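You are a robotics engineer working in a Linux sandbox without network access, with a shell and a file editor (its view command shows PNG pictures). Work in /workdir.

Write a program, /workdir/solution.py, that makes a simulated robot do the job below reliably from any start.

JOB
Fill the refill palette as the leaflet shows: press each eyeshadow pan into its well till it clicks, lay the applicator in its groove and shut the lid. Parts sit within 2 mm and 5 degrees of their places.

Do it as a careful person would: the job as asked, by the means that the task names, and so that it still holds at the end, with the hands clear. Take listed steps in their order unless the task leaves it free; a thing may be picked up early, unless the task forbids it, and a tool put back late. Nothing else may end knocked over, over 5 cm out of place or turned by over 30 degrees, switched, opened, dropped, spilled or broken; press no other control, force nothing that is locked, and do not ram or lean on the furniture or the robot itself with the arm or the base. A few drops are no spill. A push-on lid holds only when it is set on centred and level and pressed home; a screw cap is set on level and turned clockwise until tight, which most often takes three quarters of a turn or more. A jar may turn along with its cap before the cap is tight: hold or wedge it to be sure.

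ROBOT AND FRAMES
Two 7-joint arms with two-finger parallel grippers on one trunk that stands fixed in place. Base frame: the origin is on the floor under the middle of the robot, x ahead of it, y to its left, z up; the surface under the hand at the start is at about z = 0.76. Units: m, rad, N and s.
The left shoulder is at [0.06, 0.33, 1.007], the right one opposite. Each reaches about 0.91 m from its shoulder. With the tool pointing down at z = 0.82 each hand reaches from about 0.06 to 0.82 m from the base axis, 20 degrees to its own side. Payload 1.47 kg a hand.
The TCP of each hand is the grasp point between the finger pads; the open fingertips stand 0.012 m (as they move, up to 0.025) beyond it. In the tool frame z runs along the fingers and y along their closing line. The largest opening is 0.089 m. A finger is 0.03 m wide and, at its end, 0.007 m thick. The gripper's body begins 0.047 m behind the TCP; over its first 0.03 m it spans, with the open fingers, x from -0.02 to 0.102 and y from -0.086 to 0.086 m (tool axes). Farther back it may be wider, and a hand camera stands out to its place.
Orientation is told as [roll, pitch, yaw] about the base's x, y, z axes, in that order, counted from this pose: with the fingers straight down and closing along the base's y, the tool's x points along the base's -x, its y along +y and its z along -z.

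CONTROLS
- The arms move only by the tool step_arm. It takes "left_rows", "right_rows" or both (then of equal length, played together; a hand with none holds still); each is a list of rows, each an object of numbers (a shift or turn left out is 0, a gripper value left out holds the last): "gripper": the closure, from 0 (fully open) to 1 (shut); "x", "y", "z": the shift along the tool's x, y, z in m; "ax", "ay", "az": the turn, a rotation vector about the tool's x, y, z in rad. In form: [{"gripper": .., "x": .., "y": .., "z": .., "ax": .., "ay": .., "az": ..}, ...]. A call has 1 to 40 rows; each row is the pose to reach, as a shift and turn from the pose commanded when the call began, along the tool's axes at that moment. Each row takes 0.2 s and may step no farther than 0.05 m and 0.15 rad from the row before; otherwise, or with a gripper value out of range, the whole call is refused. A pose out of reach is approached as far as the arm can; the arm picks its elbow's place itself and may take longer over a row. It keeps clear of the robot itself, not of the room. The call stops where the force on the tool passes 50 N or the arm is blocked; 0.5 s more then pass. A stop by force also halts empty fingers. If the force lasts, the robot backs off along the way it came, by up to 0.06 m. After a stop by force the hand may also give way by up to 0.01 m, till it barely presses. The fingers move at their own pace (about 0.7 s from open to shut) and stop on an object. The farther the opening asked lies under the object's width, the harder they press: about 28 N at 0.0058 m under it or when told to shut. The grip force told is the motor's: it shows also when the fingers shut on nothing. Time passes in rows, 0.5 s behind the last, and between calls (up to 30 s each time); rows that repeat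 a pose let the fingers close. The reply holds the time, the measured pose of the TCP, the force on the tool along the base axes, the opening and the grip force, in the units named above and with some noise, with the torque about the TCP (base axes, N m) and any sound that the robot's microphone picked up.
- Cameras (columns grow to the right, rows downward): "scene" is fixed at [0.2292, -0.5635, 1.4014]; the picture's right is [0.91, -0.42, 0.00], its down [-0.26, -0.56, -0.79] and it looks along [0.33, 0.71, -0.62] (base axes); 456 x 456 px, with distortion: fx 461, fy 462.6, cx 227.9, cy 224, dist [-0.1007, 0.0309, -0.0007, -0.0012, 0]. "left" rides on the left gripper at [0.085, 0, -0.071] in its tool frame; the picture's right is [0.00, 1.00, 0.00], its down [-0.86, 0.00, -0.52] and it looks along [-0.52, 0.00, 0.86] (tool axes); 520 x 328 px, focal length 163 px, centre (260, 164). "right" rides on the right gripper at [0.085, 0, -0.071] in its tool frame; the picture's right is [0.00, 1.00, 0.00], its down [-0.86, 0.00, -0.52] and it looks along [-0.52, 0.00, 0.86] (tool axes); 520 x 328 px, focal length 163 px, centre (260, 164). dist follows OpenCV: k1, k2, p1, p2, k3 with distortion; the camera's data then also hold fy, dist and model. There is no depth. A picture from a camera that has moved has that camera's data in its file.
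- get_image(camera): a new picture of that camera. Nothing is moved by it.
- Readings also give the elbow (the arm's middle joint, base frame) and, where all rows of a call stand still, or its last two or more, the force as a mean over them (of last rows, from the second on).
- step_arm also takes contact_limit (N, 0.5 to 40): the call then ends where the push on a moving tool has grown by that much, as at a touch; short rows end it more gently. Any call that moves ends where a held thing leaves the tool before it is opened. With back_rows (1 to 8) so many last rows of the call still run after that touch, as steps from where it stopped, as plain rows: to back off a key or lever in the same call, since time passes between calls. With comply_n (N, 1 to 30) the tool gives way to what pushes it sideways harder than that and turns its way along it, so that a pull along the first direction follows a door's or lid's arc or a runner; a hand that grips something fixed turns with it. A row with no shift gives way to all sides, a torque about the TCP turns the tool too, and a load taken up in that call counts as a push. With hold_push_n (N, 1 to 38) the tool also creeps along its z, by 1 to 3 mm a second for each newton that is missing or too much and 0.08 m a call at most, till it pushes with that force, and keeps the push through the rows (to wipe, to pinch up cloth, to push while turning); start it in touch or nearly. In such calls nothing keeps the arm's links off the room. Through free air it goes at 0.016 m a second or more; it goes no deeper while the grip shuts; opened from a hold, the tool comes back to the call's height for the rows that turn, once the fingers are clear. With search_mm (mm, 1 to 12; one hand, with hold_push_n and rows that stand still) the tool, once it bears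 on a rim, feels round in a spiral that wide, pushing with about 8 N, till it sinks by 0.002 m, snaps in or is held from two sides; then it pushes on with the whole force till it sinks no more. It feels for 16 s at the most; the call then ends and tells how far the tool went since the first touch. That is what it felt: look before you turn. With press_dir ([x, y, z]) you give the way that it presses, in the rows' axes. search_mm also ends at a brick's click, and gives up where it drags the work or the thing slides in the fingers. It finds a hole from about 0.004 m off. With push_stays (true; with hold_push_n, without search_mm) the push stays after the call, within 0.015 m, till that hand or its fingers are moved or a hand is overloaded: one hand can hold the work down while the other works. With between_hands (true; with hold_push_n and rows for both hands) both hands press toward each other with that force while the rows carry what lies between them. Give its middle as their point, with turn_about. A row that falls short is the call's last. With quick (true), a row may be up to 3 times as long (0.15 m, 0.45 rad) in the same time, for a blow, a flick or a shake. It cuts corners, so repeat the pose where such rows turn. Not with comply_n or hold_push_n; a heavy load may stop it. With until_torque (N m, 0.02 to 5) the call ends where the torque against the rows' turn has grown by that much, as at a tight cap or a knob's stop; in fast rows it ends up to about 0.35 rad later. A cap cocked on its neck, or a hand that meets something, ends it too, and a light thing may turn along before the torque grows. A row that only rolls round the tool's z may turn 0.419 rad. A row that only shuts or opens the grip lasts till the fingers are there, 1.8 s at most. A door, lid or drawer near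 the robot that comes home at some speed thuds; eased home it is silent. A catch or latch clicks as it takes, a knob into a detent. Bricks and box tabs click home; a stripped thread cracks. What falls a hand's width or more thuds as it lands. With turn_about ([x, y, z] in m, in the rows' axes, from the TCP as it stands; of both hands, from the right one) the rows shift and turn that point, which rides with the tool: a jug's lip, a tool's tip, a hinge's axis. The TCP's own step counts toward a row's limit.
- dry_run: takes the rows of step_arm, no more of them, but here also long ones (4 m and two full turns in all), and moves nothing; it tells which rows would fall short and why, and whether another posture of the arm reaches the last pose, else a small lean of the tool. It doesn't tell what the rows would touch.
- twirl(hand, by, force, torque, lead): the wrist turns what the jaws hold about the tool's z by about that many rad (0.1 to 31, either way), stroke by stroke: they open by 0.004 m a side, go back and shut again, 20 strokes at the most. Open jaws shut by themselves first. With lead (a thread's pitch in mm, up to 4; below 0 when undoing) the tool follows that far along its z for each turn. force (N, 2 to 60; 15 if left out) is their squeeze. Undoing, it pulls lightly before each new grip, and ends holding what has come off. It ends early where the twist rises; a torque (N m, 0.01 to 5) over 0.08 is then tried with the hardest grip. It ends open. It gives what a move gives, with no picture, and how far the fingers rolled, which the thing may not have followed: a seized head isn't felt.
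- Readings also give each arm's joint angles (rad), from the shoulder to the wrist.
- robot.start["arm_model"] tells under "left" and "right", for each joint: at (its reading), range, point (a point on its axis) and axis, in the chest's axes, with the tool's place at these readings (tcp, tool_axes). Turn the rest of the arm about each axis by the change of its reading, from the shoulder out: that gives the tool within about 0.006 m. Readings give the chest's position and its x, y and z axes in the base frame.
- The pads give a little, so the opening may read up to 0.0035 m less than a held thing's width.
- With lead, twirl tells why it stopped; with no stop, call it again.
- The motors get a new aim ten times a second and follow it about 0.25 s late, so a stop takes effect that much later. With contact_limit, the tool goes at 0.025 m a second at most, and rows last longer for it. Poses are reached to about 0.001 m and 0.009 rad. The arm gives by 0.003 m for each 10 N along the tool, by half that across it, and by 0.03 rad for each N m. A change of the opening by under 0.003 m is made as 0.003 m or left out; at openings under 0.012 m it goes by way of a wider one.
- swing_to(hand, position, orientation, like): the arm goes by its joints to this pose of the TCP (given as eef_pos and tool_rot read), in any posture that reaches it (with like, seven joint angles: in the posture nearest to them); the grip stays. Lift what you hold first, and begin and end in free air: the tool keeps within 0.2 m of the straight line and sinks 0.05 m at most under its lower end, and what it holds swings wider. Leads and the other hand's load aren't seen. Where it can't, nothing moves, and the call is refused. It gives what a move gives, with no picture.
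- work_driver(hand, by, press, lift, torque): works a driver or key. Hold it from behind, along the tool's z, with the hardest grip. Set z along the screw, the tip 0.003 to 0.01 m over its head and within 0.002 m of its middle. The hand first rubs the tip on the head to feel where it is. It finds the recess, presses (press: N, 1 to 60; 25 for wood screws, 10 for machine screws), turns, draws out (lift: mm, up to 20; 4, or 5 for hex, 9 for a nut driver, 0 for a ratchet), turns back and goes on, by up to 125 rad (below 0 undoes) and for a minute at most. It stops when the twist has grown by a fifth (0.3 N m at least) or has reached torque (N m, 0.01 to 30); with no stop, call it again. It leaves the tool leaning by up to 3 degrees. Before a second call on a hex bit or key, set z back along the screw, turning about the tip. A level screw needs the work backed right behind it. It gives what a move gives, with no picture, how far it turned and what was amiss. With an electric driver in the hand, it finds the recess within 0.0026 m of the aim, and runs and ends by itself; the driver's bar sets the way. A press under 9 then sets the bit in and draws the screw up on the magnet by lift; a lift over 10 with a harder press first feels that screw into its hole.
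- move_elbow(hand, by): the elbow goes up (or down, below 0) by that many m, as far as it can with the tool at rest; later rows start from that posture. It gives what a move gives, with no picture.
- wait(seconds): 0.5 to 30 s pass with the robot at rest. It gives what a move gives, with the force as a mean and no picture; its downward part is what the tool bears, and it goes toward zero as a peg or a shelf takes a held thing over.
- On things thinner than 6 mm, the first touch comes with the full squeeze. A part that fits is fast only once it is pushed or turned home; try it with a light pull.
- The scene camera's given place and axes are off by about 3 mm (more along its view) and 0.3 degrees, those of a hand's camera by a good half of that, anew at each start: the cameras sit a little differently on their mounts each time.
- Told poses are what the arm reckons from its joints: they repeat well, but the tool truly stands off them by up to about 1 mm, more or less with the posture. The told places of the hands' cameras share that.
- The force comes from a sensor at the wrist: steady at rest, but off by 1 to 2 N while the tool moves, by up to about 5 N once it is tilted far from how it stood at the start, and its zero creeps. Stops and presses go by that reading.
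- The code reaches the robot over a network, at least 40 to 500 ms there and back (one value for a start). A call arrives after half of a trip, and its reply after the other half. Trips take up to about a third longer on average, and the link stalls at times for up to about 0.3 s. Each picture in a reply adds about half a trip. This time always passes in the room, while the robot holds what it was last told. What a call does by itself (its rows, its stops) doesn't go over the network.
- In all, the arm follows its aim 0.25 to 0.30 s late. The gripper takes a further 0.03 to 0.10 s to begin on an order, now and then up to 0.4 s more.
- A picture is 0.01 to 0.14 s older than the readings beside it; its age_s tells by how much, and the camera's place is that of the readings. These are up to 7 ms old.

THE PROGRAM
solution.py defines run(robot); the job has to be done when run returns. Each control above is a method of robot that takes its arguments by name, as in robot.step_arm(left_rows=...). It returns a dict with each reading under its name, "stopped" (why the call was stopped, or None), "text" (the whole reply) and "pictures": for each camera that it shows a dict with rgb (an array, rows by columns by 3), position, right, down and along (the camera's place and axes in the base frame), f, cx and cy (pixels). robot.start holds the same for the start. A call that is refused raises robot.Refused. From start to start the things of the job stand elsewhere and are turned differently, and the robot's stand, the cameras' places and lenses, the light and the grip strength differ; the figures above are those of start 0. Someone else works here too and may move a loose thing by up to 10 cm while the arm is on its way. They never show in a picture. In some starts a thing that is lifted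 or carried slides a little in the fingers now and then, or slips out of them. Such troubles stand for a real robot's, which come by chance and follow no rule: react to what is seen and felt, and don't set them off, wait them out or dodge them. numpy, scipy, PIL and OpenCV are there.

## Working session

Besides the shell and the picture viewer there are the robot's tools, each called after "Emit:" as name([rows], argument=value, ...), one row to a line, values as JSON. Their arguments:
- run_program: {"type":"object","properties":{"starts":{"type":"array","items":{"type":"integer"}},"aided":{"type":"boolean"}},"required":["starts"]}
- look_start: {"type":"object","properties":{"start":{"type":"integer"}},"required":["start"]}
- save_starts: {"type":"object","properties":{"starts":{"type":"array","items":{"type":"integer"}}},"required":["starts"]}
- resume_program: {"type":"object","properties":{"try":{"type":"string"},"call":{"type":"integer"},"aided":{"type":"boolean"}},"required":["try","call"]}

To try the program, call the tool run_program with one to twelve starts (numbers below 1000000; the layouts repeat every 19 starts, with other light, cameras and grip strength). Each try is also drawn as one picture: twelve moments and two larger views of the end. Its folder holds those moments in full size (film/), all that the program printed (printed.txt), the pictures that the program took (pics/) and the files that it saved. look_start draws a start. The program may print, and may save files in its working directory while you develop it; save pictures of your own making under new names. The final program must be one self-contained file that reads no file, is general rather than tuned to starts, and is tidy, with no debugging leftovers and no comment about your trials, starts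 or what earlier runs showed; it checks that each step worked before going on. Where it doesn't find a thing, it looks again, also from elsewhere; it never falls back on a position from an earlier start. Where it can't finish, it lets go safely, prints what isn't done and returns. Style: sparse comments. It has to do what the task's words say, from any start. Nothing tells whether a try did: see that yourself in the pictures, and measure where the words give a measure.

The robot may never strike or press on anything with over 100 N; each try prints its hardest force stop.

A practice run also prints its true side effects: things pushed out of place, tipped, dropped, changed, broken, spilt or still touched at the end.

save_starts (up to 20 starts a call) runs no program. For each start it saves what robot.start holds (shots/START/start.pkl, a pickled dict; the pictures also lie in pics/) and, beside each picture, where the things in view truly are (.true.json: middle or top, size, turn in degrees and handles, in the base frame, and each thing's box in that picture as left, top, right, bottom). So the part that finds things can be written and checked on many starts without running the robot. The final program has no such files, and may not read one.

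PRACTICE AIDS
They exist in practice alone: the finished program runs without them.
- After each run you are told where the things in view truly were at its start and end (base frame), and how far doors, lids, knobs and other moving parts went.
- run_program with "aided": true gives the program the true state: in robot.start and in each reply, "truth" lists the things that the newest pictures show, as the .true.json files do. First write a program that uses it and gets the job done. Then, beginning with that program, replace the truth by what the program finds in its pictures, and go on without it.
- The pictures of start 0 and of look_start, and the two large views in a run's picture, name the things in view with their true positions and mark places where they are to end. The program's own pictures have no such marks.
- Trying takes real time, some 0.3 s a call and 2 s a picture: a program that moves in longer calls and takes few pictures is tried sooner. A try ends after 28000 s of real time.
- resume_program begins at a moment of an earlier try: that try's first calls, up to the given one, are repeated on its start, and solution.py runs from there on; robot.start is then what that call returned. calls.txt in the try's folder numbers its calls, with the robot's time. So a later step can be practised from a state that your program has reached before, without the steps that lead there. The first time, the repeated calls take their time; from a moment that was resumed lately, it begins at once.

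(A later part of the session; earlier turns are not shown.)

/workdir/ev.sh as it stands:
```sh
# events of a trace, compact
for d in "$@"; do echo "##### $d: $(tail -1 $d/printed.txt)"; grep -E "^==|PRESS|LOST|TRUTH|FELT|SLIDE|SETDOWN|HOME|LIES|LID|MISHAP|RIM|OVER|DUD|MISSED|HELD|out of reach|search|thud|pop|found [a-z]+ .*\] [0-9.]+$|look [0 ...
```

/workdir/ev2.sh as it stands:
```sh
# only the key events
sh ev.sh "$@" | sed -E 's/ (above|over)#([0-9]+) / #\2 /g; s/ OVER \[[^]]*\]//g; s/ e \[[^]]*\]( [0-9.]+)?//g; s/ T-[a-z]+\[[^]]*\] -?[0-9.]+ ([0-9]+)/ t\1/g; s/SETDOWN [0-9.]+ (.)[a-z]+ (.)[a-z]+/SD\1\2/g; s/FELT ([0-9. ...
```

```bash
cd /workdir && cp final_v1.py solution.py; sh ev2.sh runs/036_* | cut -c1-420
```

```text
##### runs/036_start101: All pans and the applicator are in, and the lid is shut.
 cream SLIDE [-60. 0.] PAL [0.584,0.012,0.765] 176.0 0 #8 H rim LOST s10 t180 #11 FELT 773.5 R1.23/HELD SDTF t103 t13 #15 t0 FELT 772.8 R0.0/#16 H Pr1.1 snap t0 
 yellow #20 H wells LOST s22 t0 #23 FELT 783.9 H SDFF #25 t0 FELT 772.6 R0.16/#26 H Pl-0.1 snap 
 orange #30 H fling LOST s32 t180 #33 FELT 773.0 R0.96/HELD SDTF t103 t13 #37 FELT 772.0 R-0.18/#38 H Pr0.5 snap 
 red #42 H behind LOST s44 t13 #45 HOME 784.7 [] FELT 785.1 H SDFF #48 t0 FELT 773.0 R-0.19/#49 H Pr0.4 snap 
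 pink #53 H flip SDTF t77 t167 LOST s57 #58 FELT 773.1 R1.17/HELD SDTF t103 t13 #62 t0 FELT 772.1 R0.12/#63 H Pr0.3 snap 
 green #67 H side SDFF t78 LOST s70 #71 FELT 788.1 H SDFT t167 #74 FELT 772.8 R0.77/HELD SDTF t102 t12 #78 t0 FELT 772.0 R-0.23/#79 H Pr0.5 snap 
 teal #83 H edge LOST s85 t0 #86 FELT 772.7 R0.16/#87 H Pl-0.1 snap 
 blue #91 H wells LOST s93 t180 #94 FELT 783.8 H SDFF #96 FELT 772.7 R1.05/t179 H SDTF t103 t12 #100 t0 FELT 772.7 R0.4/#101 H Pl-0.6 snap 
 purple #105 H fling LOST s107 t0 #108 FELT 772.7 R0.39/#109 H Pl-0.1 snap 
 brown #113 H blind SDTF t77 t167 #117 FELT 772.9 R-0.1/#118 DUD s119 #120 FELT 772.7 R-0.11/HELD SDTF t102 t12 #124 t0 FELT 772.8 R-0.69/#125 H <search_mm> Pl-0.2 snap SLIDE [35.2 -0.4] PAL [0.623,0.011,0.765] 175.0 0 
 applicator #131 H rim LOST s133 A [0.537,0.24,0.764] -113.0 45 #134 FELT 768.4 #135 H A [0.626,0.053,0.77] 175.0 45 LIES 1.0 0.1 
 lid LID 0.783 ['click']
##### runs/036_start102: Stopped: the orange pan was not found. Not done: orange pan, red pan, pink pan, green pan, teal pan, blue pan, purple pan, brown pan, applicator, lid.
 cream SLIDE [-60. 0.] PAL [0.566,-0.077,0.765] 28.0 0 #8 H wells LOST s10 t0 #11 FELT 783.2 H SDFF #13 t0 FELT 772.2 R-0.13/#14 H Pr-0.2 snap 
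 yellow #18 H fling LOST s20 t90 #21 FELT 787.6 H SDFT t13 #24 t0 FELT 773.0 R0.12/#25 H Pl1.2 snap 
 orange #29 H behind LOST s31 t0 #32 DUD s33 #34 DUD s35 s36 s37 s38 s39 #40 DUD s41 s42 s43 s44 s45 s46 s47 s48 #49 FELT 778.1 DUD s50 s51 s52 s53 s54 s55 s56 s57 s58 #59 FELT 778.3 DUD s60 s61 s62 s63 s64 s65 s66 s67 s68 s69 #70 DUD s71 s72 s73 s74 s75 s76 s77 s78 s79 s80 #81 FELT 778.0 DUD s82 s83 s84 s85 s86 s87 s88 s89 s90 s91 #92 FELT 778.0 DUD s93 s94 s95 s96 s97 s98 s99 s100 s101 s102 #103 FELT 778.2 DUD s104
##### runs/036_start103: All pans and the applicator are in, and the lid is shut.
 cream SLIDE [-30. 0.] PAL [0.559,-0.085,0.765] -166.0 0 #8 H behind LOST s10 t0 #11 FELT 772.7 H SDFF #13 t0 FELT 772.6 R0.05/#14 H Pr0.0 snap t0 
 yellow #18 H flip SDTF t77 t168 LOST s22 t180 #23 FELT 773.0 R0.95/HELD SDTF t103 #27 t0 FELT 773.0 R0.14/#28 H Pl1.6 snap 
 orange #32 H side SDFF t77 LOST s35 t90 #36 FELT 787.9 H SDFT #39 t180 FELT 772.8 R1.05/HELD SDTF t103 t13 #43 t0 FELT 772.9 R0.07/#44 H Pr0.0 snap 
 red #48 H edge LOST s50 t180 #51 FELT 772.9 R0.99/MISSED 3.4 0.0 #52 FELT 773.0 R0.97/HELD LOST s54 t180 s55 #56 FELT 772.9 R0.98/#57 DUD s58 #59 FELT 773.0 R0.97/HELD SDTF t102 #63 t0 FELT 772.8 R0.17/#64 H Pl-0.1 snap 
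 pink #68 H wells LOST s70 t0 #71 FELT 792.2 H SDFF #73 t0 FELT 772.9 R0.13/#74 H Pr-0.3 snap 
 green #78 H fling LOST s80 t90 #81 FELT 788.0 H SDFT t18 #84 t0 FELT 772.7 R0.08/#85 H Pr-0.0 snap 
 teal #89 H blind SDTF t79 #93 t180 FELT 773.1 R0.89/#94 DUD s95 #96 FELT 772.8 R0.9/HELD SDTF t103 t13 #100 t0 FELT 772.9 R0.25/#101 H Pl-0.2 snap 
 blue #105 H rim LOST s107 t180 #108 FELT 772.9 R1.09/HELD SDTF t103 t13 #112 t0 FELT 772.9 R0.25/#113 H Pr-0.2 snap 
 purple #117 H wells LOST s119 t0 #120 FELT 792.0 H SDFF #122 t0 FELT 772.9 R0.24/#123 H Pr-0.2 snap 
 brown #127 H fling LOST s129 t180 #130 FELT 772.8 R0.44/HELD SDTF t102 t13 #134 t0 FELT 772.7 R-0.38/#135 #136 H Pl3.2 snap 
 applicator #140 H fling LOST s142 A [0.516,0.055,0.764] -72.0 0 #143 FELT 768.8 #144 H LIES -0.5 0.1 
 lid LID 0.783 ['click']
##### runs/036_start104: All pans and the applicator are in, and the lid is shut.
 cream SLIDE [-50. 0.] PAL [0.559,0.023,0.765] 0.0 0 #8 H behind LOST s10 t14 #11 HOME 784.1 [] FELT 784.8 H SDFF #14 t0 FELT 773.2 R0.32/#15 H Pl0.2 snap 
 yellow #19 H flip SDTF t77 t167 LOST s23 t180 #24 FELT 773.0 R0.93/HELD SDTF t103 t13 #28 t0 FELT 773.0 R0.17/#29 H Pl0.0 snap 
 orange #33 H side SDFF t77 LOST s36 #37 FELT 787.6 H SDFT #40 t0 FELT 772.4 R-0.18/#41 H LOST s43 t0 #44 FELT 784.5 H LOST s46 t0 #47 FELT 773.2 R0.15/#48 H Pl0.1 snap 
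 red #52 H edge LOST s54 t180 #55 FELT 772.7 R0.89/MISSED 0.7 0.0 #56 FELT 772.6 R0.95/MISSED 3.7 0.0 #57 FELT 772.0 H SDFF #59 FELT 772.8 R0.86/MISSED 6.2 0.0 #60 t180 DUD s61 s62 #63 FELT 772.6 R0.86/HELD SDTF t103 t12 #67 t0 FELT 772.6 R-0.33/#68 H Pr-0.5 snap 
 pink #72 H wells LOST s74 t0 #75 FELT 783.7 H SDFF #77 t0 FELT 772.9 R0.06/#78 H Pr-0.5 snap 
 green #82 H fling LOST s84 t0 #85 FELT 772.8 R-0.37/#86 MISSED 6.4 0.0 #87 FELT 772.8 R-0.33/#88 MISSED 2.5 0.0 #89 FELT 772.3 MISSED 4.1 -0.3 #90 FELT 772.9 H SDFF #92 t0 FELT 772.7 R-0.39/#93 H Pr0.1 snap 
 teal #97 H blind SDTF t77 t167 #101 t180 FELT 773.0 R0.88/#102 H <search_mm> Pl-1.5 [] SDTF PAL [0.557,0.029,0.765] -1.0 0 t103 t13 #107 t0 FELT 773.2 R0.14/#108 H Pl1.7 snap t0 
 blue #112 H rim LOST s114 t0 #115 FELT 772.7 R-0.11/#116 H Pr0.2 snap 
 purple #120 H wells LOST s122 t0 #123 FELT 792.3 H SDFF #125 t0 FELT 773.0 R0.26/#126 H LOST s128 t0 #129 FELT 773.1 R0.18/#130 H Pl0.1 snap 
 brown #134 H fling LOST s136 t180 #137 FELT 772.8 R-0.15/HELD SDTF t103 t13 #141 t0 FELT 773.0 R-0.89/#142 #143 H Pl0.1 snap SLIDE [25.2 -0.3] PAL [0.578,0.03,0.765] -1.0 0 
 applicator #149 H edge LOST s151 A [0.547,-0.037,0.764] 180.0 0 #152 FELT 769.6 #153 MISSED -1.4 0.0 #154 A [0.547,-0.042,0.764] 179.0 0 FELT 768.7 #155 H A [0.579,-0.011,0.77] 179.0 0 LIES 1.0 0.2 
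 lid LID 0.783 ['click']
```

```bash
cd /workdir && ls && wc -l dev/*.py solution.py final_v1.py && cmp solution.py final_v1.py; cat build.sh
```

```text
__pycache__
build.sh
dev
dev_bak1
dev_bak2
dev_bak3
dev_bak4
dev_bak5
ed.py
ev.sh
ev2.sh
final_v1.py
pics
pics.py
runs
shots
show.py
sm.sh
solution.py
start0
t.py
t1.py
t10.py
t11.py
t12.py
t13.py
t14.py
t15.py
t16.py
t17.py
t18.py
t19.py
t2.py
t20.py
t21.py
t22.py
t3.py
t4.py
t5.py
t6.py
t7.py
t8.py
t9.py
tab.py
un.sh
undef.py
v
    45 dev/base.py
    13 dev/data.py
    35 dev/dbg.py
    28 dev/e1.py
    36 dev/e2.py
    51 dev/e3.py
    67 dev/e4.py
    57 dev/e5.py
     6 dev/e6.py
   212 dev/find.py
   200 dev/hand.py
    72 dev/head.py
   699 dev/job.py
    72 dev/m1.py
    26 dev/util.py
    42 dev/v0.py
    61 dev/v1.py
    71 dev/view.py
    17 dev/x1.py
    23 dev/x2.py
    40 dev/x3.py
    22 dev/x4.py
    21 dev/x5.py
    10 dev/x6.py
  1214 solution.py
  1214 final_v1.py
  4354 total
cd /workdir/dev
if [ "$1" = final ]; then cat head.py view.py find.py hand.py job.py | grep -v '#dbg' | sed -E "s/\.look\('[a-z ]+'( \+ name)?\)/.look()/; s/def look\(self, tag=''\)/def look(self)/" > ../solution.py; else cat head.py dbg.py view.py find.py hand.py job.py > ../solution.py; fi
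python -m py_compile ../solution.py
```

```bash
cd /workdir && cat dev/head.py dev/hand.py
```

```text
"""Fills the eyeshadow palette: ten pans, then the applicator, then the lid."""
import contextlib
import re

import cv2
import numpy as np
from scipy.ndimage import gaussian_filter1d
from scipy.optimize import least_squares
from scipy.spatial.transform import Rotation

# Heights of the table, a tray's floor, the palette's top, a seated pan and the shut lid.
TABLE, TRAY, TOP, SEATED, SHUT = .76, .764, .771, .779, .783
PALETTE = np.array([.098, .056])
GROOVE, GROOVE_HALF = np.array([0, -.042]), np.array([.058, .0056])
WELL_HALF, PAN_HALF, PAN_HEIGHT = .0145, .014, .013
BREADTHS = PAN_HALF, .0105, PAN_HEIGHT / 2
PAN_LEVELS = np.array([TABLE, TRAY]) + PAN_HEIGHT
APPLICATOR_HALF, HANDLE_HALF = np.array([.055, .0044]), .0386
# Tints relative to the tablecloth, in the leaflet's order: the row by the hinge, then the front row.
COLOURS = {'cream': (1.26, 1.26, 1.19), 'yellow': (1.22, 1.04, .24), 'orange': (1.18, .63, .28),
           'red': (.92, .24, .30), 'pink': (1.25, .83, 1.13), 'green': (.42, .82, .41), 'teal': (.18, .9, 1.),
           'blue': (.26, .4, .97), 'purple': (.66, .36, .98), 'brown': (.45, .32, .26)}
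STEEL = np.array([.94, 1, 1.14])
WELLS = {c: np.array([(i % 5 - 2) * .037, .032 if i < 5 else -.008]) for i, c in enumerate(COLOURS)}
PLACES = {**WELLS, 'applicator': GROOVE}
LEAFLET_WIDTH, LEAFLET_LENGTH, LEAFLET_SLOPE, TABLE_DEPTH = .42, .297, 1.1, .425
LID_OPEN, LID_LENGTH, LID_THICK = np.radians(105), .112, .012
TIP, LOW, CLEAR, HIGH, REACH, EASY_REACH = .025, .8, .815, .91, .643, .63
FINGER_HALF, STROKE = .015, (.35, -1.)
# Without the steel rim of its face, a pan's colour reaches out farther than this.
RIMLESS = {**dict.fromkeys(COLOURS, .0005), 'brown': -.0002}
ALL_WAYS = np.radians(np.arange(0, 360, 4))
DOWN = np.diag([-1., 1., -1.])


def wrap(angle, period=2 * np.pi):
    return (angle + period / 2) % period - period / 2


def turn(angle):
    return np.array([[np.cos(angle), -np.sin(angle)], [np.sin(angle), np.cos(angle)]])


def place(pose, points, z):
    """Points given in the frame of a flat pose (x, y, yaw), in the base frame at height z."""
    xy = pose[:2] + np.asarray(points) @ turn(pose[2]).T
    return np.concatenate([xy, np.broadcast_to(z, xy.shape[:-1])[..., None]], -1)


def local(pose, points):
    return (np.asarray(points)[..., :2] - pose[:2]) @ turn(pose[2])


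def apart(points, xy):
    return np.linalg.norm(np.asarray(points)[..., :2] - xy[:2], axis=-1)


def attitude(yaw, lean=0.):
    return Rotation.from_euler('yz', [-lean, yaw]).as_matrix() @ DOWN


def lattice(xs, ys):
    return np.stack(np.meshgrid(xs, ys, indexing='ij'), -1)


def best_of(matches):
    return max(matches, key=lambda match: match[0])


def blur(image, sigma):
    return cv2.GaussianBlur(image, (0, 0), sigma)



class Unfinished(Exception):
    """The job cannot go on."""


class Dropped(Exception):
    """The load has left the fingers at the given place."""


class Astray(Exception):
    """A thing is not to be had where it seemed to lie."""


def frame(pose):
    """The TCP's place and axes for a fingertip pose (x, y, z, yaw, lean)."""
    R = attitude(*pose[3:])
    return pose[:3] - TIP * R[:, 2], R


def at_height(pose, z):
    return np.r_[pose[:2], z, pose[3:]]


def between(poses, step=.04):
    """Steps through the poses, with each corner twice so that the arm does not cut it."""
    way = []
    for a, b in zip(poses, poses[1:]):
        n = max(np.linalg.norm((b - a)[:3]) / step, np.linalg.norm((b - a)[3:]) / .125)
        way += list(np.linspace(a, b, int(n) + 2)) if n > .02 else []
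    return way + [poses[-1]]


def box_distance(points, low, high):
    out = np.maximum(np.subtract(low, points), np.subtract(points, high))
    return np.linalg.norm(out.clip(0), axis=-1) + out.max(-1).clip(None, 0)


class Hand:
    def __init__(self, robot, side, heard):
        self.robot, self.side, self.heard = robot, side, heard
        self.sign = 1 if side == 'left' else -1
        start = robot.start
        self.shoulder = start['chest position'] + np.dot(start['arm_model'][side]['point'][0], start['chest axes'])
        self.lift, self.white, self.offsets = 0., None, []
        self.parked, self.load, self.pose = False, None, np.zeros(5)
        self.read(start)

    def read(self, reply):
        side = self.side
        self.p = np.array(reply[side + '_eef_pos'])
        R = self.R = Rotation.from_euler('xyz', reply[side + '_tool_rot']).as_matrix() @ DOWN
        self.pose = self.near([*self.p + TIP * R[:, 2], np.arctan2(-R[0, 1], R[1, 1]), np.arctan2(-R[2, 0], -R[2, 2])])
        self.width, self.joints = reply[side + '_gripper_width'], np.array(reply[side + '_joint angles'])
        self.stopped = reply.get('stopped')
        self.listen(reply)
        self.reply, self.force = reply, np.array(reply[side + '_contact_force'])  #dbg

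    def balls(self, width):
        """Spheres (x, y, z, radius) in the tool frame that cover the hand and its load."""
        half = width / 2
        pair = [(x, half + y, z, r) for x in (-.008, .008)
                for y, z, r in ((.0035, .018, .007), (.006, 0, .01), (.008, -.02, .012))]
        pair += [(0, half + .022, -.045, .018), (0, .045, -.075, .02), (0, .018, -.07, .025)]
        single = [(0, 0, -.105, .045), (0, 0, -.16, .045), (0, 0, -.22, .055), (-.04, 0, -.12, .028),
                  (.09, 0, -.075, .024), (.06, 0, -.11, .015)]
        if self.load is not None:
            single += [(k * x, y, z, 0) for x, y, z in self.load for k in (1, .7, .4)]
        return np.vstack([pair, np.array(pair) * [1, -1, 1, 1], single])

    def listen(self, reply):
        self.heard += re.findall('snap|pop|click', ' '.join(re.findall('^heard.*', reply['text'], re.M)))

    def stretch(self, pose):
        """How long the arm must be from shoulder to wrist."""
        p, R = frame(pose)
        d = p - .2468 * R[:, 2] - self.shoulder
        along = d @ R[:, 2]
        return np.hypot(along, np.sqrt(d @ d - along ** 2) - .076)

    def twist(self, pose):
        """About where the last joint stands in that pose."""
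        p, R = frame(pose)
        d = (p - self.shoulder) @ R
        return -np.arctan2(d[1], d[0])

    def near(self, pose):
        return np.r_[pose[:3], self.pose[3] + wrap(pose[3] - self.pose[3]), pose[4]]

    def wound(self, pose):
        """The pose with its yaw counted the way round that the last joint can go."""
        pose = self.near(pose)
        miss = -self.sign * self.joints[6] - self.twist(pose) - (pose[3] - self.pose[3])
        pose[3] += 2 * np.pi * round(miss / (2 * np.pi))
        return pose

    def eased(self, pose):
        """The pose's frame, tilted outward where the arm would be too short otherwise."""
        R = attitude(*pose[3:])
        out = (pose[:3] - self.shoulder) * [1, 1, 0]
        tilt = max(self.stretch(pose) - REACH, 0) / .26
        R = Rotation.from_rotvec(np.cross([0, 0, -tilt], out / np.linalg.norm(out))).as_matrix() @ R
        return pose[:3] - TIP * R[:, 2], R

    def play(self, frames, width=None, **how):
        steps = [(self.p, self.R)]
        for p, R in frames:
            q, S = steps[-1]
            spin = Rotation.from_matrix(S.T @ R).as_rotvec()
            n = int(max(np.linalg.norm(p - q) / .048, np.linalg.norm(spin) / .145)) + 1
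            for k in np.arange(1, n + 1) / n:
                steps.append((q + (p - q) * k, S @ Rotation.from_rotvec(spin * k).as_matrix()))
        rows = []
        for p, R in steps[1:41]:
            row = np.r_[(p - self.p) @ self.R, Rotation.from_matrix(self.R.T @ R).as_rotvec()]
            rows.append(dict(zip(('x', 'y', 'z', 'ax', 'ay', 'az'), row.tolist())))
        if width is not None:
            for row, opening in zip(rows, np.resize(width, len(rows))):
                row['gripper'] = float(np.clip(1 - opening / .0895, 0, 1))
        self.read(self.robot.step_arm(**{self.side + '_rows': rows}, **how))
        trace(self, len(rows), how)  #dbg
        if self.load is not None and self.width < .005:
            self.load = None
            raise Dropped(self.pose[:2])

    def move(self, *poses, width=None, step=.04, **how):
        """Goes through the poses; tells whether it arrived."""
        self.parked = False
        way = between([self.pose, *poses], step)[1:] or [poses[-1]]
        while way:
            count = sum(np.cumsum([abs(b[3] - a[3]) for a, b in zip([self.pose] + way, way[:34])]) < 2.9)
            self.play([self.eased(pose) for pose in way[:count]], width, **how)
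            if self.stopped or np.linalg.norm(self.pose[:3] - way[count - 1][:3]) > .01:
                return False
            way = way[count:]
        return np.linalg.norm(self.pose[:3] - poses[-1][:3]) < .004 and abs(self.pose[3] - poses[-1][3]) < .04

    def straighten(self):
        """Brings the elbow over the line from shoulder to wrist, from where the arm reaches farthest."""
        if abs(self.joints[2]) > .5:
            out = self.p - self.shoulder
            like = [-self.sign * np.arctan2(out[1], out[0]), -.48, 0, self.joints[3], 0, 1.15, self.joints[6]]
            angles = Rotation.from_matrix(self.R @ DOWN).as_euler('xyz')
            try:
                self.read(self.robot.swing_to(hand=self.side, position=self.p.tolist(), orientation=angles.tolist(),
                                              like=[float(angle) for angle in like]))
            except self.robot.Refused:
                self.read(self.robot.move_elbow(hand=self.side, by=.2))
            trace(self, 0, 'STRAIGHTEN')  #dbg

    def rise(self, z):
        self.move(at_height(self.pose, max(z, self.pose[2])), step=.01)

    def touch(self, low):
        """Goes down gently till it meets something; gives the fingertips' height."""
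        self.move(at_height(self.pose, low), step=.004, contact_limit=3)
        return self.pose[2]

    def let_go(self):
        self.load = None
        self.still(3, self.width + .0038)

    def snapped(self):
        return self.heard[-1:] == ['snap']

    def still(self, rows, width=None, **how):
        self.play([(self.p, self.R)] * rows, width, **how)

    def push(self, force):
        """Presses down; the line slants toward the shoulder, since the arm gives outward under load."""
        inward = (self.shoulder - self.p) * [1, 1, 0]
        way = .22 * inward / np.linalg.norm(inward) - [0, 0, 1]
        self.play([(self.p + depth * way, self.R) for depth in np.arange(1, 17) * .002], contact_limit=force)

    def tip_over(self, z):
        """Takes the pan between the open fingers at height z, and stands it on its next side."""
        start, end = (np.r_[self.pose[:2], LOW, self.pose[3], lean] for lean in STROKE)
        self.rise(LOW)
        self.move(start, width=.04)
        self.touch(z)
        self.still(1, 0)
        if abs(self.width - 2 * PAN_HALF) < .003:
            self.move(at_height(start, z + .015), at_height(end, z + .02), step=.01)
            self.touch(TABLE + .01)
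        self.look('tipped')  #dbg
        self.let_go()

    def look(self, tag=''):
        reply = self.robot.get_image(camera=self.side)
        self.listen(reply)
        picture = reply['pictures'][self.side]
        tool = self.p, self.R, self.width
        plain = View(picture, *tool, white=self.white)
        self.white = plain.white
        self.offsets.append(finger_offset(plain))
        view = View(picture, *tool, self.lift, np.median(self.offsets), self.white)
        keep(tag, self, reply, view)  #dbg
        if self.load is not None:
            view.hide(self.p + self.load @ self.R.T)
        return view
```

```bash
cd /workdir && head -c 29000 dev/job.py
```

```text
def title(name):
    return name + ' pan' if name in WELLS else name


def half_size(name):
    return np.full(2, PAN_HALF) if name in WELLS else APPLICATOR_HALF


def usual_top(name):
    return TRAY + PAN_HEIGHT if name in WELLS else TOP + 2 * APPLICATOR_HALF[1]


class Job:
    def __init__(self, robot):
        self.heard = []
        self.hands = [Hand(robot, side, self.heard) for side in ('left', 'right')]
        self.palette = self.leaflet = None
        self.drawn = np.zeros(2)
        self.things, self.tops = {}, {name: usual_top(name) for name in PLACES}
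        self.lifted, self.filled, self.blocked, self.duds = set(), [], [], []
        self.rimless, self.fallen, self.lid_down = None, False, False

    # Room to move

    def gaps(self, hand, poses, width, palette=None, lid=True):
        """For each pose, the distance of the hand and its load from the leaflet and the open lid."""
        palette = self.palette if palette is None else palette
        balls = hand.balls(width)
        points = np.array([p + balls[:, :3] @ R.T for p, R in map(hand.eased, poses)])
        foot, axes = self.leaflet
        reach = LEAFLET_WIDTH / 2 + .03
        gap = box_distance((points - foot) @ axes, (-reach, 0, 0), (reach, LEAFLET_LENGTH, .2))
        if lid and not self.lid_down:
            x, y = np.moveaxis(local(palette, points) - [0, PALETTE[1]], -1, 0)
            across = np.stack([y, points[..., 2] - TOP], -1) @ turn(np.pi - LID_OPEN)
            corners = (-PALETTE[0], 0, -LID_THICK), (PALETTE[0], LID_LENGTH + .004, 0)
            gap = np.minimum(gap, box_distance(np.dstack([x, across]), *corners))
        return (gap - balls[:, 3]).min(1)

    def finger_room(self, name, goal, opening):
        """The open fingertips' distance from the low things that they might land on."""
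        faces = np.outer((-1, 1), opening / 2 + np.array([0, .007])).ravel()
        tips = place(goal[[0, 1, 3]], lattice(np.linspace(-FINGER_HALF, FINGER_HALF, 5), faces), 0)
        boxes = [(self.palette, PALETTE, TOP)]
        boxes += [(np.r_[place(self.palette, WELLS[c], 0)[:2], self.palette[2]], PAN_HALF, SEATED) for c in self.filled]
        boxes += [(pose, half_size(other), SEATED) for other, pose in self.things.items() if other != name]
        return min((box_distance(local(pose, tips), -half, half).min() for pose, half, top in boxes if top > goal[2]),
                   default=1)

    def park(self, hand):
        if not hand.parked:
            rest = hand.wound(np.array([.38, .42 * hand.sign, .95, -.9 * hand.sign, 0]))
            rest[3] = hand.pose[3] + np.clip(rest[3] - hand.pose[3], -1.5, 1.5)
            hand.parked = hand.move(at_height(hand.pose, max(HIGH, hand.pose[2])), rest)
            if hand.parked:
                hand.straighten()

    def free(self, hand, way, width):
        """Whether the way keeps a margin, which may be narrow only toward its ends."""
        poses = np.array(between(way, .015))
        gaps = self.gaps(hand, poses, width)
        margin = np.min([gaps[k] + .2 * np.linalg.norm((poses - poses[k])[:, :2], axis=1) for k in (0, -1)], 0)
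        return (gaps > (margin - .003).clip(.002, .018)).all()

    def detours(self, hand, goal):
        """Pairs of poses on ways round the lid's ends that stay over the table, shortest first."""
        start = hand.pose
        pairs = [np.linspace(start, goal, 4)[1:3, :2]]
        pairs += [place(self.palette, [(x * side, y) for y in ys], 0)[:, :2] for side in (-1, 1)
                  for x in (.145, .17, .2) for ys in ((.16, .04), (.11, .02), (.03, -.02), (.02, .14))]
        heights = [max(LOW, min(start[2], goal[2]))] * 2
        pairs.sort(key=lambda pair: np.linalg.norm(np.diff([start[:2], *pair, goal[:2]], axis=0), axis=1).sum())
        for pair in pairs:
            for shares in ((.3, .7), (0, 0), (1, 1), (0, 1), (.5, .5), (0, .5), (.5, 1)):
                vias = np.c_[pair, heights, start[3:] + np.outer(shares, (goal - start)[3:])]
                if all(via[0] > self.leaflet[0][0] - TABLE_DEPTH and hand.stretch(via) < REACH
                       and abs(hand.twist(via)) < 2.95 and abs(hand.wound(via)[3] - via[3]) < 1 for via in vias):
                    yield vias

    def route(self, hand, goal, width):
        """A free way to goal: over the lid, or with a load as low as may be, lest it fall far."""
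        close = np.linalg.norm((goal - hand.pose)[:2]) < .065 and abs(wrap(goal[3] - hand.pose[3])) < .2
        goal = hand.near(goal) if close else hand.wound(goal)
        options = [(0, [])] if close else []
        if hand.load is not None:
            detours = [[], *self.detours(hand, goal)]
            options += [(z, vias) for z in (LOW, CLEAR, .83, .86) for vias in detours]
        for z, vias in options + [(HIGH, [])]:
            way = [at_height(pose, max(z, pose[2])) for pose in (hand.pose, *vias, goal)]
            if z == HIGH or self.gaps(hand, way, width).min() > 0 and self.free(hand, [hand.pose, *way, goal], width):
                if hand.load is not None: note('  ROUTE', z, len(vias))  #dbg
                return [*way, goal]

    def travel(self, hand, goal, width=None):
        """Takes the hand to goal, if need be by way of a better posture; tells whether it arrived."""
        opening = hand.width if width is None else width
        twisted = abs(hand.joints[0]) > 2.4 or abs(hand.joints[2]) > 1.3
        for anew in (twisted and hand.load is None, True):
            for other in self.hands:
                if other is not hand or anew:
                    self.park(other)
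            way = self.route(hand, goal, opening)
            tight = self.gaps(hand, between(way[-2:], .02), opening).min() < .006
            arrived = hand.move(*way[:-1] if tight else way, width=width, step=.04 if hand.load is None else .022)
            if arrived and tight:
                arrived = hand.move(way[-1], step=.01, contact_limit=6)
            if arrived or 'force' in (hand.stopped or ''):
                return arrived
        return False

    def spot(self, xy, z, yaw, lean=0., palette=None):
        palette = self.palette if palette is None else palette
        return np.r_[place(palette, xy, z), palette[2] + yaw, lean]

    # Finding things

    def allowed(self, points, name):
        """Rules out the things pictured on the leaflet and the empty groove, which looks like the applicator."""
        foot, axes = self.leaflet
        d = (place(np.zeros(3), points[..., :2], SEATED) - foot) @ axes
        ok = (d[..., 2] < -.01) | (abs(d[..., 0]) > LEAFLET_WIDTH / 2 + .03)
        if name == 'applicator' and name not in self.lifted:
            ok &= (abs(local(self.palette, points) - GROOVE) > GROOVE_HALF).any(-1)
        return ok

    def likely(self, points, name):
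        """Favours places near where the thing last was, and not those where it was sought in vain."""
        weight = self.allowed(points, name) * .5 ** sum(apart(points, xy) < .02 for xy in self.duds)
        spread = .15 * 2 ** max(len(self.duds) - 1, 0)
        return weight / (1 + (apart(points, self.things[name]) / spread) ** 2) if name in self.things else weight

    def notice(self, view, centre, radius, breadths=(PAN_HALF,)):
        """For each thing, the score and flat pose of its best match near centre."""
        found = {'applicator': match_applicator(view, centre, radius, TRAY + .011, self.likely)}
        poses, scores, _ = match_pans(view, centre, radius, TRAY + PAN_HEIGHT, breadths)
        for colour, score in scores.items():
            score = score * self.likely(poses, colour)
            found[colour] = score.max(), poses[score.argmax()]
        return found

    def locate(self, view, name, near, top, radius):
        """The exact flat pose of a thing close by, if the view shows it."""
        if name in WELLS:
            poses, scores, _ = match_pans(view, near[:2], radius, top)
            scores = scores[name] * self.allowed(poses, name)
            fits = [(scores[k], fit_pan(view, poses[k], top)) for k in np.argsort(-scores)[:8]]
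            score, pose = best_of((score * share ** 3, pose) for score, (pose, _, share, _) in fits)
        else:
            axis = top - APPLICATOR_HALF[1]
            score, pose = match_applicator(view, near[:2], radius, axis, self.allowed)
            pose = fit_applicator(view, pose, axis)
        error(name, pose, round(score, 2))  #dbg
        return pose if score > .23 else None

    def survey(self):
        """Finds the leaflet, the palette and the loose things with both hands' cameras."""
        pairs = []
        for hand in self.hands:
            self.park(hand)
        for x, y, lean in ((.46, .13, .5), (.56, .17, .2), (.42, .2, .6), (.5, .15, .4)):
            for hand in self.hands:
                goal = hand.wound(np.array([x, y * hand.sign, .95, 0, lean]))
                hand.move(at_height(hand.pose, max(HIGH, hand.pose[2])), goal, width=0)
            pairs.append([hand.look('survey') for hand in self.hands])
            if len(pairs) > 1:
                score, *self.leaflet = find_leaflet(pairs)
                note('leaflet', score, self.leaflet[0] * 1000)  #dbg
                if score > 80:
                    break
        else:
            raise Unfinished('the leaflet was not found')
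        views = sum(pairs, [])
        _, self.palette = best_of(match_palette(view, self.filled, np.array([.58, 0]), .25, ALL_WAYS, .002)
                                  for view in views)
        found = [self.notice(view, np.array([.6, 1.2 * view.p[1]]), .28) for view in views]
        for name in PLACES:
            score, pose = best_of(matches[name] for matches in found)
            if score > .38:
                self.things[name] = pose
                error(name, pose, score)  #dbg
        for hand in self.hands:
            self.inspect(hand, .006)

    def see_palette(self, hand, view, play=.001, wide=False):
        """Updates the palette's pose and the camera's height from the view, if it shows the palette."""
        searches = [(.015, self.palette[2] + np.radians(np.arange(-6, 7, 2)), .001), (.13, ALL_WAYS, .002)]
        for radius, yaws, step in searches[wide:]:
            view.p[2] = view.told[2] + hand.lift
            score, pose = match_palette(view, self.filled, self.palette[:2], radius, yaws, step)
            pose, count, share, _ = fit_palette(view, pose, self.filled, play)
            error('palette', pose, round(score), count, round(share, 2), round((view.p - view.told)[2] * 1000, 1))  #dbg
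            if score > 350 and count > 120 and share > .55:
                self.palette, hand.lift = pose, (view.p - view.told)[2]
                return True
        return False

    def inspect(self, hand, play=.001):
        """Looks at the palette from above, from other sides too if need be."""
        for aside in (0, .05, -.05, .1, -.1):
            out = self.palette[:2] - hand.shoulder[:2]
            yaw = np.arctan2(out[1], out[0]) + .4 * hand.sign
            goal = np.r_[place(np.r_[self.palette[:2], yaw], (.02, aside), HIGH), yaw, 0]
            while hand.stretch(goal) > REACH + .02 or self.gaps(hand, [goal], hand.width, lid=False)[0] < .02:
                goal[:2] -= .01 * out / np.linalg.norm(out)
            self.travel(hand, goal)
            if self.see_palette(hand, hand.look('inspect'), play, wide=True):
                return
        raise Unfinished('the palette was not found')

    def hover(self, hand, where, width=None):
        """Goes to a pose over the palette, following the palette if it has moved; gives the view from there."""
        for _ in range(4):
            goal = where()
            arrived = self.travel(hand, goal, width)
            view = hand.look('hover')
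            if not self.see_palette(hand, view):
                self.inspect(hand)
            elif arrived and np.linalg.norm((where() - goal)[:2]) < .012 and abs(wrap(where()[3] - goal[3])) < .15:
                return view
        raise Unfinished('the hand could not get over the palette')

    def search(self, name):
        """Looks over the table from one place after another for a loose thing."""
        self.tops.pop(name, None)
        stations = [(x, y) for x in (.6, .48, .68) for y in (.22, -.22, 0)]
        if name in self.things:
            last = self.things[name]
            stations = [(last[0] - .02, last[1])] + sorted(stations, key=lambda xy: apart(xy, last))
        found = []
        for x, y in stations:
            hand = self.hands[int(y < 0)]
            goal = np.array([x, y, HIGH + .02, 0, .1])
            while self.gaps(hand, [goal], .05)[0] < .02 and goal[0] > .4:
                goal[0] -= .01
            self.travel(hand, goal, .05)
            breadths = BREADTHS if self.fallen else BREADTHS[:1]
            found.append(self.notice(hand.look('search ' + name), goal[:2] - [.02, 0], .25, breadths)[name])
            score, pose = best_of(found)
            if score > max(.42 - .04 * len(found), .1) and len(found) >= min(3 * len(self.duds) - 3, len(stations)):
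                self.things[name] = pose
                error(name, pose, score)  #dbg
                return
        raise Unfinished(f'the {title(name)} was not found')

    # Sliding the palette

    def owner(self, name):
        if name not in self.things:
            self.search(name)
        return min(self.hands, key=lambda hand: np.linalg.norm(self.things[name][:2] - hand.shoulder[:2]))

    def seat(self, hand, name, z, lean=0., palette=None):
        """The fingertips' pose over the place where the thing belongs."""
        if name in WELLS:
            return self.spot(WELLS[name], z, np.pi / 2, lean, palette)
        ways = [self.spot(GROOVE, z, yaw, lean, palette) for yaw in (0, np.pi)]
        return min(ways, key=lambda pose: attitude(pose[3])[0, 0] + 2 * (abs(hand.twist(pose)) > 2.9))

    def workable(self, shift, work):
        """Whether each (hand, thing, lean) can be put in with the palette shifted so far."""
        palette = self.palette + [*shift, 0]
        seats = [(hand, self.seat(hand, name, TOP, lean, palette)) for hand, name, lean in work]
        return all(hand.stretch(pose) < EASY_REACH and self.gaps(hand, [pose], .032, palette, lid=False)[0] > .012
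                   for hand, pose in seats)

    def make_room(self, hand, name, lean):
        """Draws the palette nearer if the hands cannot reach the places still to fill."""
        work = [(self.owner(n), n, 0.) for n in self.things if n != name and n in WELLS] + [(hand, name, lean)]
        if not self.workable((0, 0), work[-1:] if self.filled else work):
            shift = next((s for s in np.arange(.01, .25, .01) if self.workable((-s, 0), work)), .1)
            self.slide(np.array([-shift - .01, 0]))

    def slide_back(self):
        """Returns the palette toward where it lay, as far as its groove stays within reach."""
        work, away = [(self.owner('applicator'), 'applicator', 0.)], np.linalg.norm(self.drawn)
        for way in np.arange(away - .025, .01, -.005):
            if self.workable(-self.drawn / away * (way + .008), work):
                return self.slide(-self.drawn / away * way)

    def slide(self, shift):
        """Takes the palette by the wall in front of its groove and slides it."""
        note('SLIDE', shift * 1000)  #dbg
        depth, opening = TOP - .0035, .0135

        def trouble(hand, xy, yaw):
            ends = [self.spot(xy, depth, yaw, palette=self.palette + [*k * shift, 0]) for k in (0, 1)]
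            return (abs(xy[0]) + 20 * max(max(map(hand.stretch, ends)) - .61, 0)
                    + (max(abs(hand.twist(pose)) for pose in ends) > 2.95)
                    + 20 * max(.025 - self.gaps(hand, ends, opening, lid=False).min(), 0))

        for _ in range(4):
            hand, xy, yaw = min(((hand, (x, -.0522), yaw) for hand in self.hands for x in (-.03, 0, .03)
                                 for yaw in (0, np.pi)), key=lambda hold: trouble(*hold))
            self.hover(hand, lambda: self.spot(xy, TOP + .025, yaw), opening)
            hand.move(hand.near(self.spot(xy, TOP + .011, yaw)), step=.01)
            if hand.touch(depth) < depth + .0015:
                hand.still(1, 0)
                if abs(hand.width - .0085) < .003:
                    start = hand.pose
                    hand.move(start + [*shift, 0, 0, 0], step=.008, contact_limit=10)
                    went = (hand.pose - start)[:2]
                    self.palette, self.drawn, shift = self.palette + [*went, 0], self.drawn + went, shift - went
                hand.let_go()
            hand.rise(TOP + .025)
            if self.see_palette(hand, hand.look('slid')) and np.linalg.norm(shift) < .008:
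                return
        raise Unfinished('the palette could not be slid')

    # Picking

    def holds(self, hand, name, z, oblong):
        """Fingertip poses round a thing: upright as far as the arm allows, or leaning to get a stray pan out."""
        pose, pan = self.things[name], name in WELLS
        stray = pan and name not in self.tops
        for yaw in pose[2] + np.add.outer(np.arange(0, 4, 1 + oblong) * np.pi / 2, (0, -.09, .09)).ravel():
            for leans in [np.arange(7 if pan else 1) * .04] + [(-.3,), (-.55,), (-.8,)] * stray:
                goals = [np.r_[pose[:2], z + .008 * abs(lean), yaw, lean] for lean in leans]
                yield from [goal for goal in goals if hand.stretch(goal) < REACH][:1]

    def grasp(self, name, z, oblong):
        """The best hand, fingertip pose and opening to take a thing."""
        openings = [.046] * (name not in self.tops) + [.038, .0325] if name in WELLS else [.024, .014]
        options = []
        for hand in self.hands:
            for goal in self.holds(hand, name, z, oblong):
                gap = self.gaps(hand, between([goal, at_height(goal, HIGH)], .02), openings[0]).min()
                twist, yaw = hand.twist(goal), goal[3]
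                askew = wrap(yaw - self.things[name][2], np.pi / 2)
                cost = (60 * max(.025 - gap, 0) + 4 * abs(goal[4]) + 3 * abs(askew)
                        + (abs(twist) > 3) + 15 * max(hand.stretch(goal) - .62, 0) + (hand is not self.owner(name))
                        + .05 * abs(twist - hand.twist(self.seat(hand, name, TOP)))
                        + 2 * (goal[4] >= 0 and len(self.blocked) > 1))
                for extra, opening in zip((0, .3, .6), openings if gap > .002 else ()):
                    extra += 300 * np.clip(.002 - self.finger_room(name, goal, opening), 0, .005)
                    extra += sum(abs(wrap(a - yaw, np.pi if w else 2 * np.pi)) < .3
                                 for a, w in self.blocked if w in (opening, None))
                    options.append((-cost - extra, hand, goal, opening))
        if not options:
            raise Astray
        return best_of(options)[1:]

    def approach(self, name):
        """Measures the thing from just above it; gives the hand, its grasp and opening if it lies as expected."""
        top = self.tops.get(name, usual_top(name) + .004)
        hand, goal, opening = self.grasp(name, top - .006, name not in WELLS)
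        if name in self.tops:
            self.make_room(hand, name, goal[4])
        arrived = self.travel(hand, at_height(goal, top + .033), opening)
        pose = self.locate(hand.look('above ' + name), name, self.things[name], top, .05)
        if pose is None or not arrived:
            self.blocked.append((goal[3], None))
        if pose is None:
            if self.fallen:
                # Glare on a pan that lies face down hides its colour.
                self.rimless = -np.inf
            raise Astray
        self.things[name] = pose
        askew = wrap(pose[2] - goal[3], np.pi / 2 if name in WELLS else np.pi)
        if apart(pose, goal) > .015:
            self.tops.pop(name, None)
        elif arrived and abs(askew) < .25:
            goal[:2] = pose[:2]
            if abs(hand.twist(goal + [0, 0, 0, askew, 0])) < 3:
                goal[3] += askew
            return hand, hand.near(goal), opening

    def grip(self, hand, name, goal, opening, top):
        """Takes the thing; gives where the middle of its top lies from the fingertips, in tool axes."""
        half, measured = half_size(name), self.tops.pop(name, None)
        hand.move(at_height(goal, top + .007 + .015 * abs(goal[4])), step=.01)
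        if hand.touch(goal[2]) < top - .0038 + .008 * abs(goal[4]):
            hand.still(1, 0)
            # A low grip that is too wide has caught a tray's rim as well.
            if -.003 < hand.width - 2 * half[1] < (.0018 if measured or top < SEATED - .001 else .013):
                hand.look('gripped ' + name)  #dbg
                held = (np.r_[self.things[name][:2], top] - hand.pose[:3]) @ hand.R * [1, 0, 1]
                note('  HELD', name, held * 1000)  #dbg
                hand.load = held + block(np.zeros(3), 0, half, TIP, TIP + min(2 * half[1], PAN_HEIGHT))
                self.lifted.add(name)
                self.heard.clear()
                return held
            hand.still(3, opening)
        note('  MISSED', name, round((top - hand.pose[2]) * 1000, 1), goal[4])  #dbg
        self.blocked.append((goal[3], opening if goal[4] >= 0 else None))
        hand.rise(top + .02)

    # Things that have been moved or have fallen

    def feel(self, hand, goal):
        """How high the thing lies, by a light touch."""
        self.travel(hand, at_height(goal, CLEAR + .005), 0)
        top = hand.touch(TABLE + .003) + .0005 - .015 * np.sin(abs(goal[4]))
        note('  FELT', 'it', round(top * 1000, 1))  #dbg
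        hand.rise(hand.pose[2] + .01)
        xy = local(self.palette, goal)
        floor = TOP if (abs(xy) < PALETTE).all() else TRAY
        if any(apart(xy, WELLS[colour]) < .024 for colour in self.filled):
            floor = SEATED
        if not floor + .0022 < top < CLEAR:
            raise Astray
        return top

    def roll(self, hand, name, goal):
        """Rolls the applicator sideways under a fingertip, away from what keeps the fingers from taking it."""
        way = np.r_[turn(goal[3])[:, 1], 0, 0, 0] * (-1) ** len(self.blocked)
        way = max(way, -way, key=lambda side: min(self.finger_room(name, goal + .008 * side, .014), .005))
        hand.move(at_height(goal + .002 * way, hand.pose[2]), width=0)
        hand.still(3, 0)
        z = hand.touch(TABLE + .003)
        hand.move(at_height(goal + .018 * way, z - .0003), step=.002, contact_limit=5)
        note('  ROLL', way[:2], round(z * 1000, 1))  #dbg
        hand.rise(CLEAR)

    def overlook(self, name):
        """A view from straight above the thing."""
        hand, xy = self.owner(name), self.things[name][:2]
        inward = hand.shoulder[:2] - xy
        yaws = np.arctan2(inward[1], inward[0]) + np.array([0, .7, -.7, 1.4, -1.4, 2.1, -2.1])
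        goals = [np.r_[place(np.r_[xy, yaw], (.0586, 0), z), yaw, -.25] for z in (.83, .87, HIGH) for yaw in yaws]
        gaps = [self.gaps(hand, between([goal, at_height(goal, HIGH)], .02), .05).min() for goal in goals]
        costs = [max(.015 - gap, 0) + max(hand.stretch(goal) - REACH, 0) for goal, gap in zip(goals, gaps)]
        self.travel(hand, goals[np.argmin(costs)], .05)
        return hand.look('over ' + name)

    def examine(self, colour):
        """Finds out how a pan lies and, unless that is flat and face up, sets it down anew; tells whether it is in."""
        view = self.overlook(colour)
        poses, scores, breadths = match_pans(view, self.things[colour][:2], .024, SEATED, BREADTHS, any_colour=.2)
        best = scores[colour].argmax()
        error(colour, poses[best], 'OVER', [round(max(scores[colour][breadths == b], default=0), 2) for b in BREADTHS])  #dbg
        if scores[colour][best] < .1:
            raise Astray
        pose, oblong = poses[best], breadths[best] < PAN_HALF
        self.things[colour] = pose
        if apart(local(self.palette, pose), WELLS[colour]) < .007 and self.press_home(self.owner(colour), colour):
            return True
        hand, goal, _ = self.grasp(colour, TOP, oblong)
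        top = self.feel(hand, goal)
        for well in WELLS.values():
            if top < SEATED + .0025 and apart(local(self.palette, pose), well) < .007:
                self.things[colour] = self.spot(well, top, 0)[[0, 1, 3]]
        flat = top < PAN_LEVELS[-1] + .0012 and goal[4] >= 0
        if flat:
            top = PAN_LEVELS[abs(PAN_LEVELS - top).argmin()]
            *_, swell = fit_pan(view, pose, top)
            note('  RIM', colour, round(swell * 1000, 2), (truth_of(colour) or {}).get('tilt'))  #dbg
            if swell < self.rimless or not self.fallen:
                self.tops[colour] = top
                return False
        depth = top - .006 if top < SEATED - .001 else max(top - .008, TOP + .0015)
        hand, goal, opening = self.grasp(colour, depth, oblong)
        self.travel(hand, at_height(goal, top + .025), opening)
        if self.grip(hand, colour, hand.near(goal), opening, top) is not None:
            self.rimless, self.fallen = swell + .00015 if flat else self.rimless, True
            self.set_down(hand, colour, inverted=flat)
        elif scores[colour][best] < .6:
            raise Astray
        return False

    def bare_spot(self, hand):
        """A pose over the bare table in front of the trays, with room to tip the hand."""
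        def trouble(pose):
            ends = [np.r_[pose[:2], TOP, pose[3], lean] for lean in STROKE]
            room = box_distance(local(self.palette, pose), -PALETTE, PALETTE)
            return (max(.08 - room, 0) + max(.025 - self.gaps(hand, ends, .04).min(), 0)
                    + sum(max(abs(hand.stretch(end) - .38) - .24, 0) + (abs(hand.twist(end)) > 2.7) for end in ends))

        return min((np.array([self.leaflet[0][0] - x, y * hand.sign, CLEAR, yaw * hand.sign, 0]) for x in (.33, .36, .3)
                    for y in (.2, .15, .25, .1, .3) for yaw in np.radians((90, 45, 225))), key=trouble)

    def set_down(self, hand, name, inverted=False):
        """Puts the load on the bare table; a pan that is inverted or stands on its side is then tipped over."""
        hand.rise(CLEAR)
        self.travel(hand, np.r_[self.bare_spot(hand)[:4], hand.pose[4]])
        upright = hand.touch(TABLE + .003) > TABLE + .016 + .008 * abs(hand.pose[4]) and name in WELLS
        note('  SETDOWN', round(hand.pose[2] * 1000, 1), inverted, upright)  #dbg
        hand.let_go()
        self.things[name], self.blocked, self.duds = hand.pose[[0, 1, 3]], [], []
        for height in (.008, .016) if inverted else (.016,) if upright else ():
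            hand.tip_over(TABLE + height)
        hand.rise(CLEAR)

    # Putting in

    def press_in(self, hand, colour, lean, held):
        """Presses the held pan into its well and lets go of it; tells whether it snapped in."""
        def proud():
            return (hand.pose[:3] + hand.R @ held)[2] - SEATED

        self.hover(hand, lambda: self.seat(hand, colour, TOP + .024, lean))
        inhand(hand, colour, held)  #dbg
        goal = hand.near(self.seat(hand, colour, SEATED, lean))
        goal[:3] -= attitude(*goal[3:]) @ held
        hand.move(at_height(goal, goal[2] + .018), at_height(goal, goal[2] + .011), step=.005)
        hand.move(goal, step=.003, contact_limit=3)
        note('  touch', round(proud() * 1000, 1), (goal - hand.pose)[:3] @ hand.R * 1000)  #dbg
        hand.push(20)
        if not hand.snapped() and proud() > .0028:
            hand.still(9, hold_push_n=24, search_mm=4, press_dir=(-hand.R[2]).tolist())
        if not hand.snapped() and proud() < .0048:
            hand.push(27)
        note('  PRESS', colour, hand.side, round(proud() * 1000, 1), hand.heard)  #dbg
        if not hand.snapped() and (proud() > .0028 or self.fallen):
            # A fallen pan that goes down without a click lies face down.
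            self.set_down(hand, colour, inverted=proud() < .0028)
            return False
        self.things[colour] = hand.pose[[0, 1, 3]]
        hand.let_go()
        hand.rise(TOP + .03)
        return hand.snapped()

    def press_home(self, hand, colour):
        """Presses on a pan that lies loose in its well; tells whether it is home."""
        self.hover(hand, lambda: self.seat(hand, colour, TOP + .04), 0)
        hand.move(hand.near(self.seat(hand, colour, TOP + .035)), step=.01)
        if hand.touch(SEATED - .002) < SEATED + .003:
            for force in (20, 28):
                if not hand.snapped():
                    hand.push(force)
        down = abs(hand.pose[2] - SEATED) < .0012
        note('  HOME', colour, round(hand.pose[2] * 1000, 1), hand.heard)  #dbg
        hand.rise(TOP + .035)
        return hand.snapped() or down and not self.fallen

    def lay_in(self, hand, name, held):
        """Lays the held applicator in its groove; tells whether it lies right."""
        self.hover(hand, lambda: self.seat(hand, name, 
```

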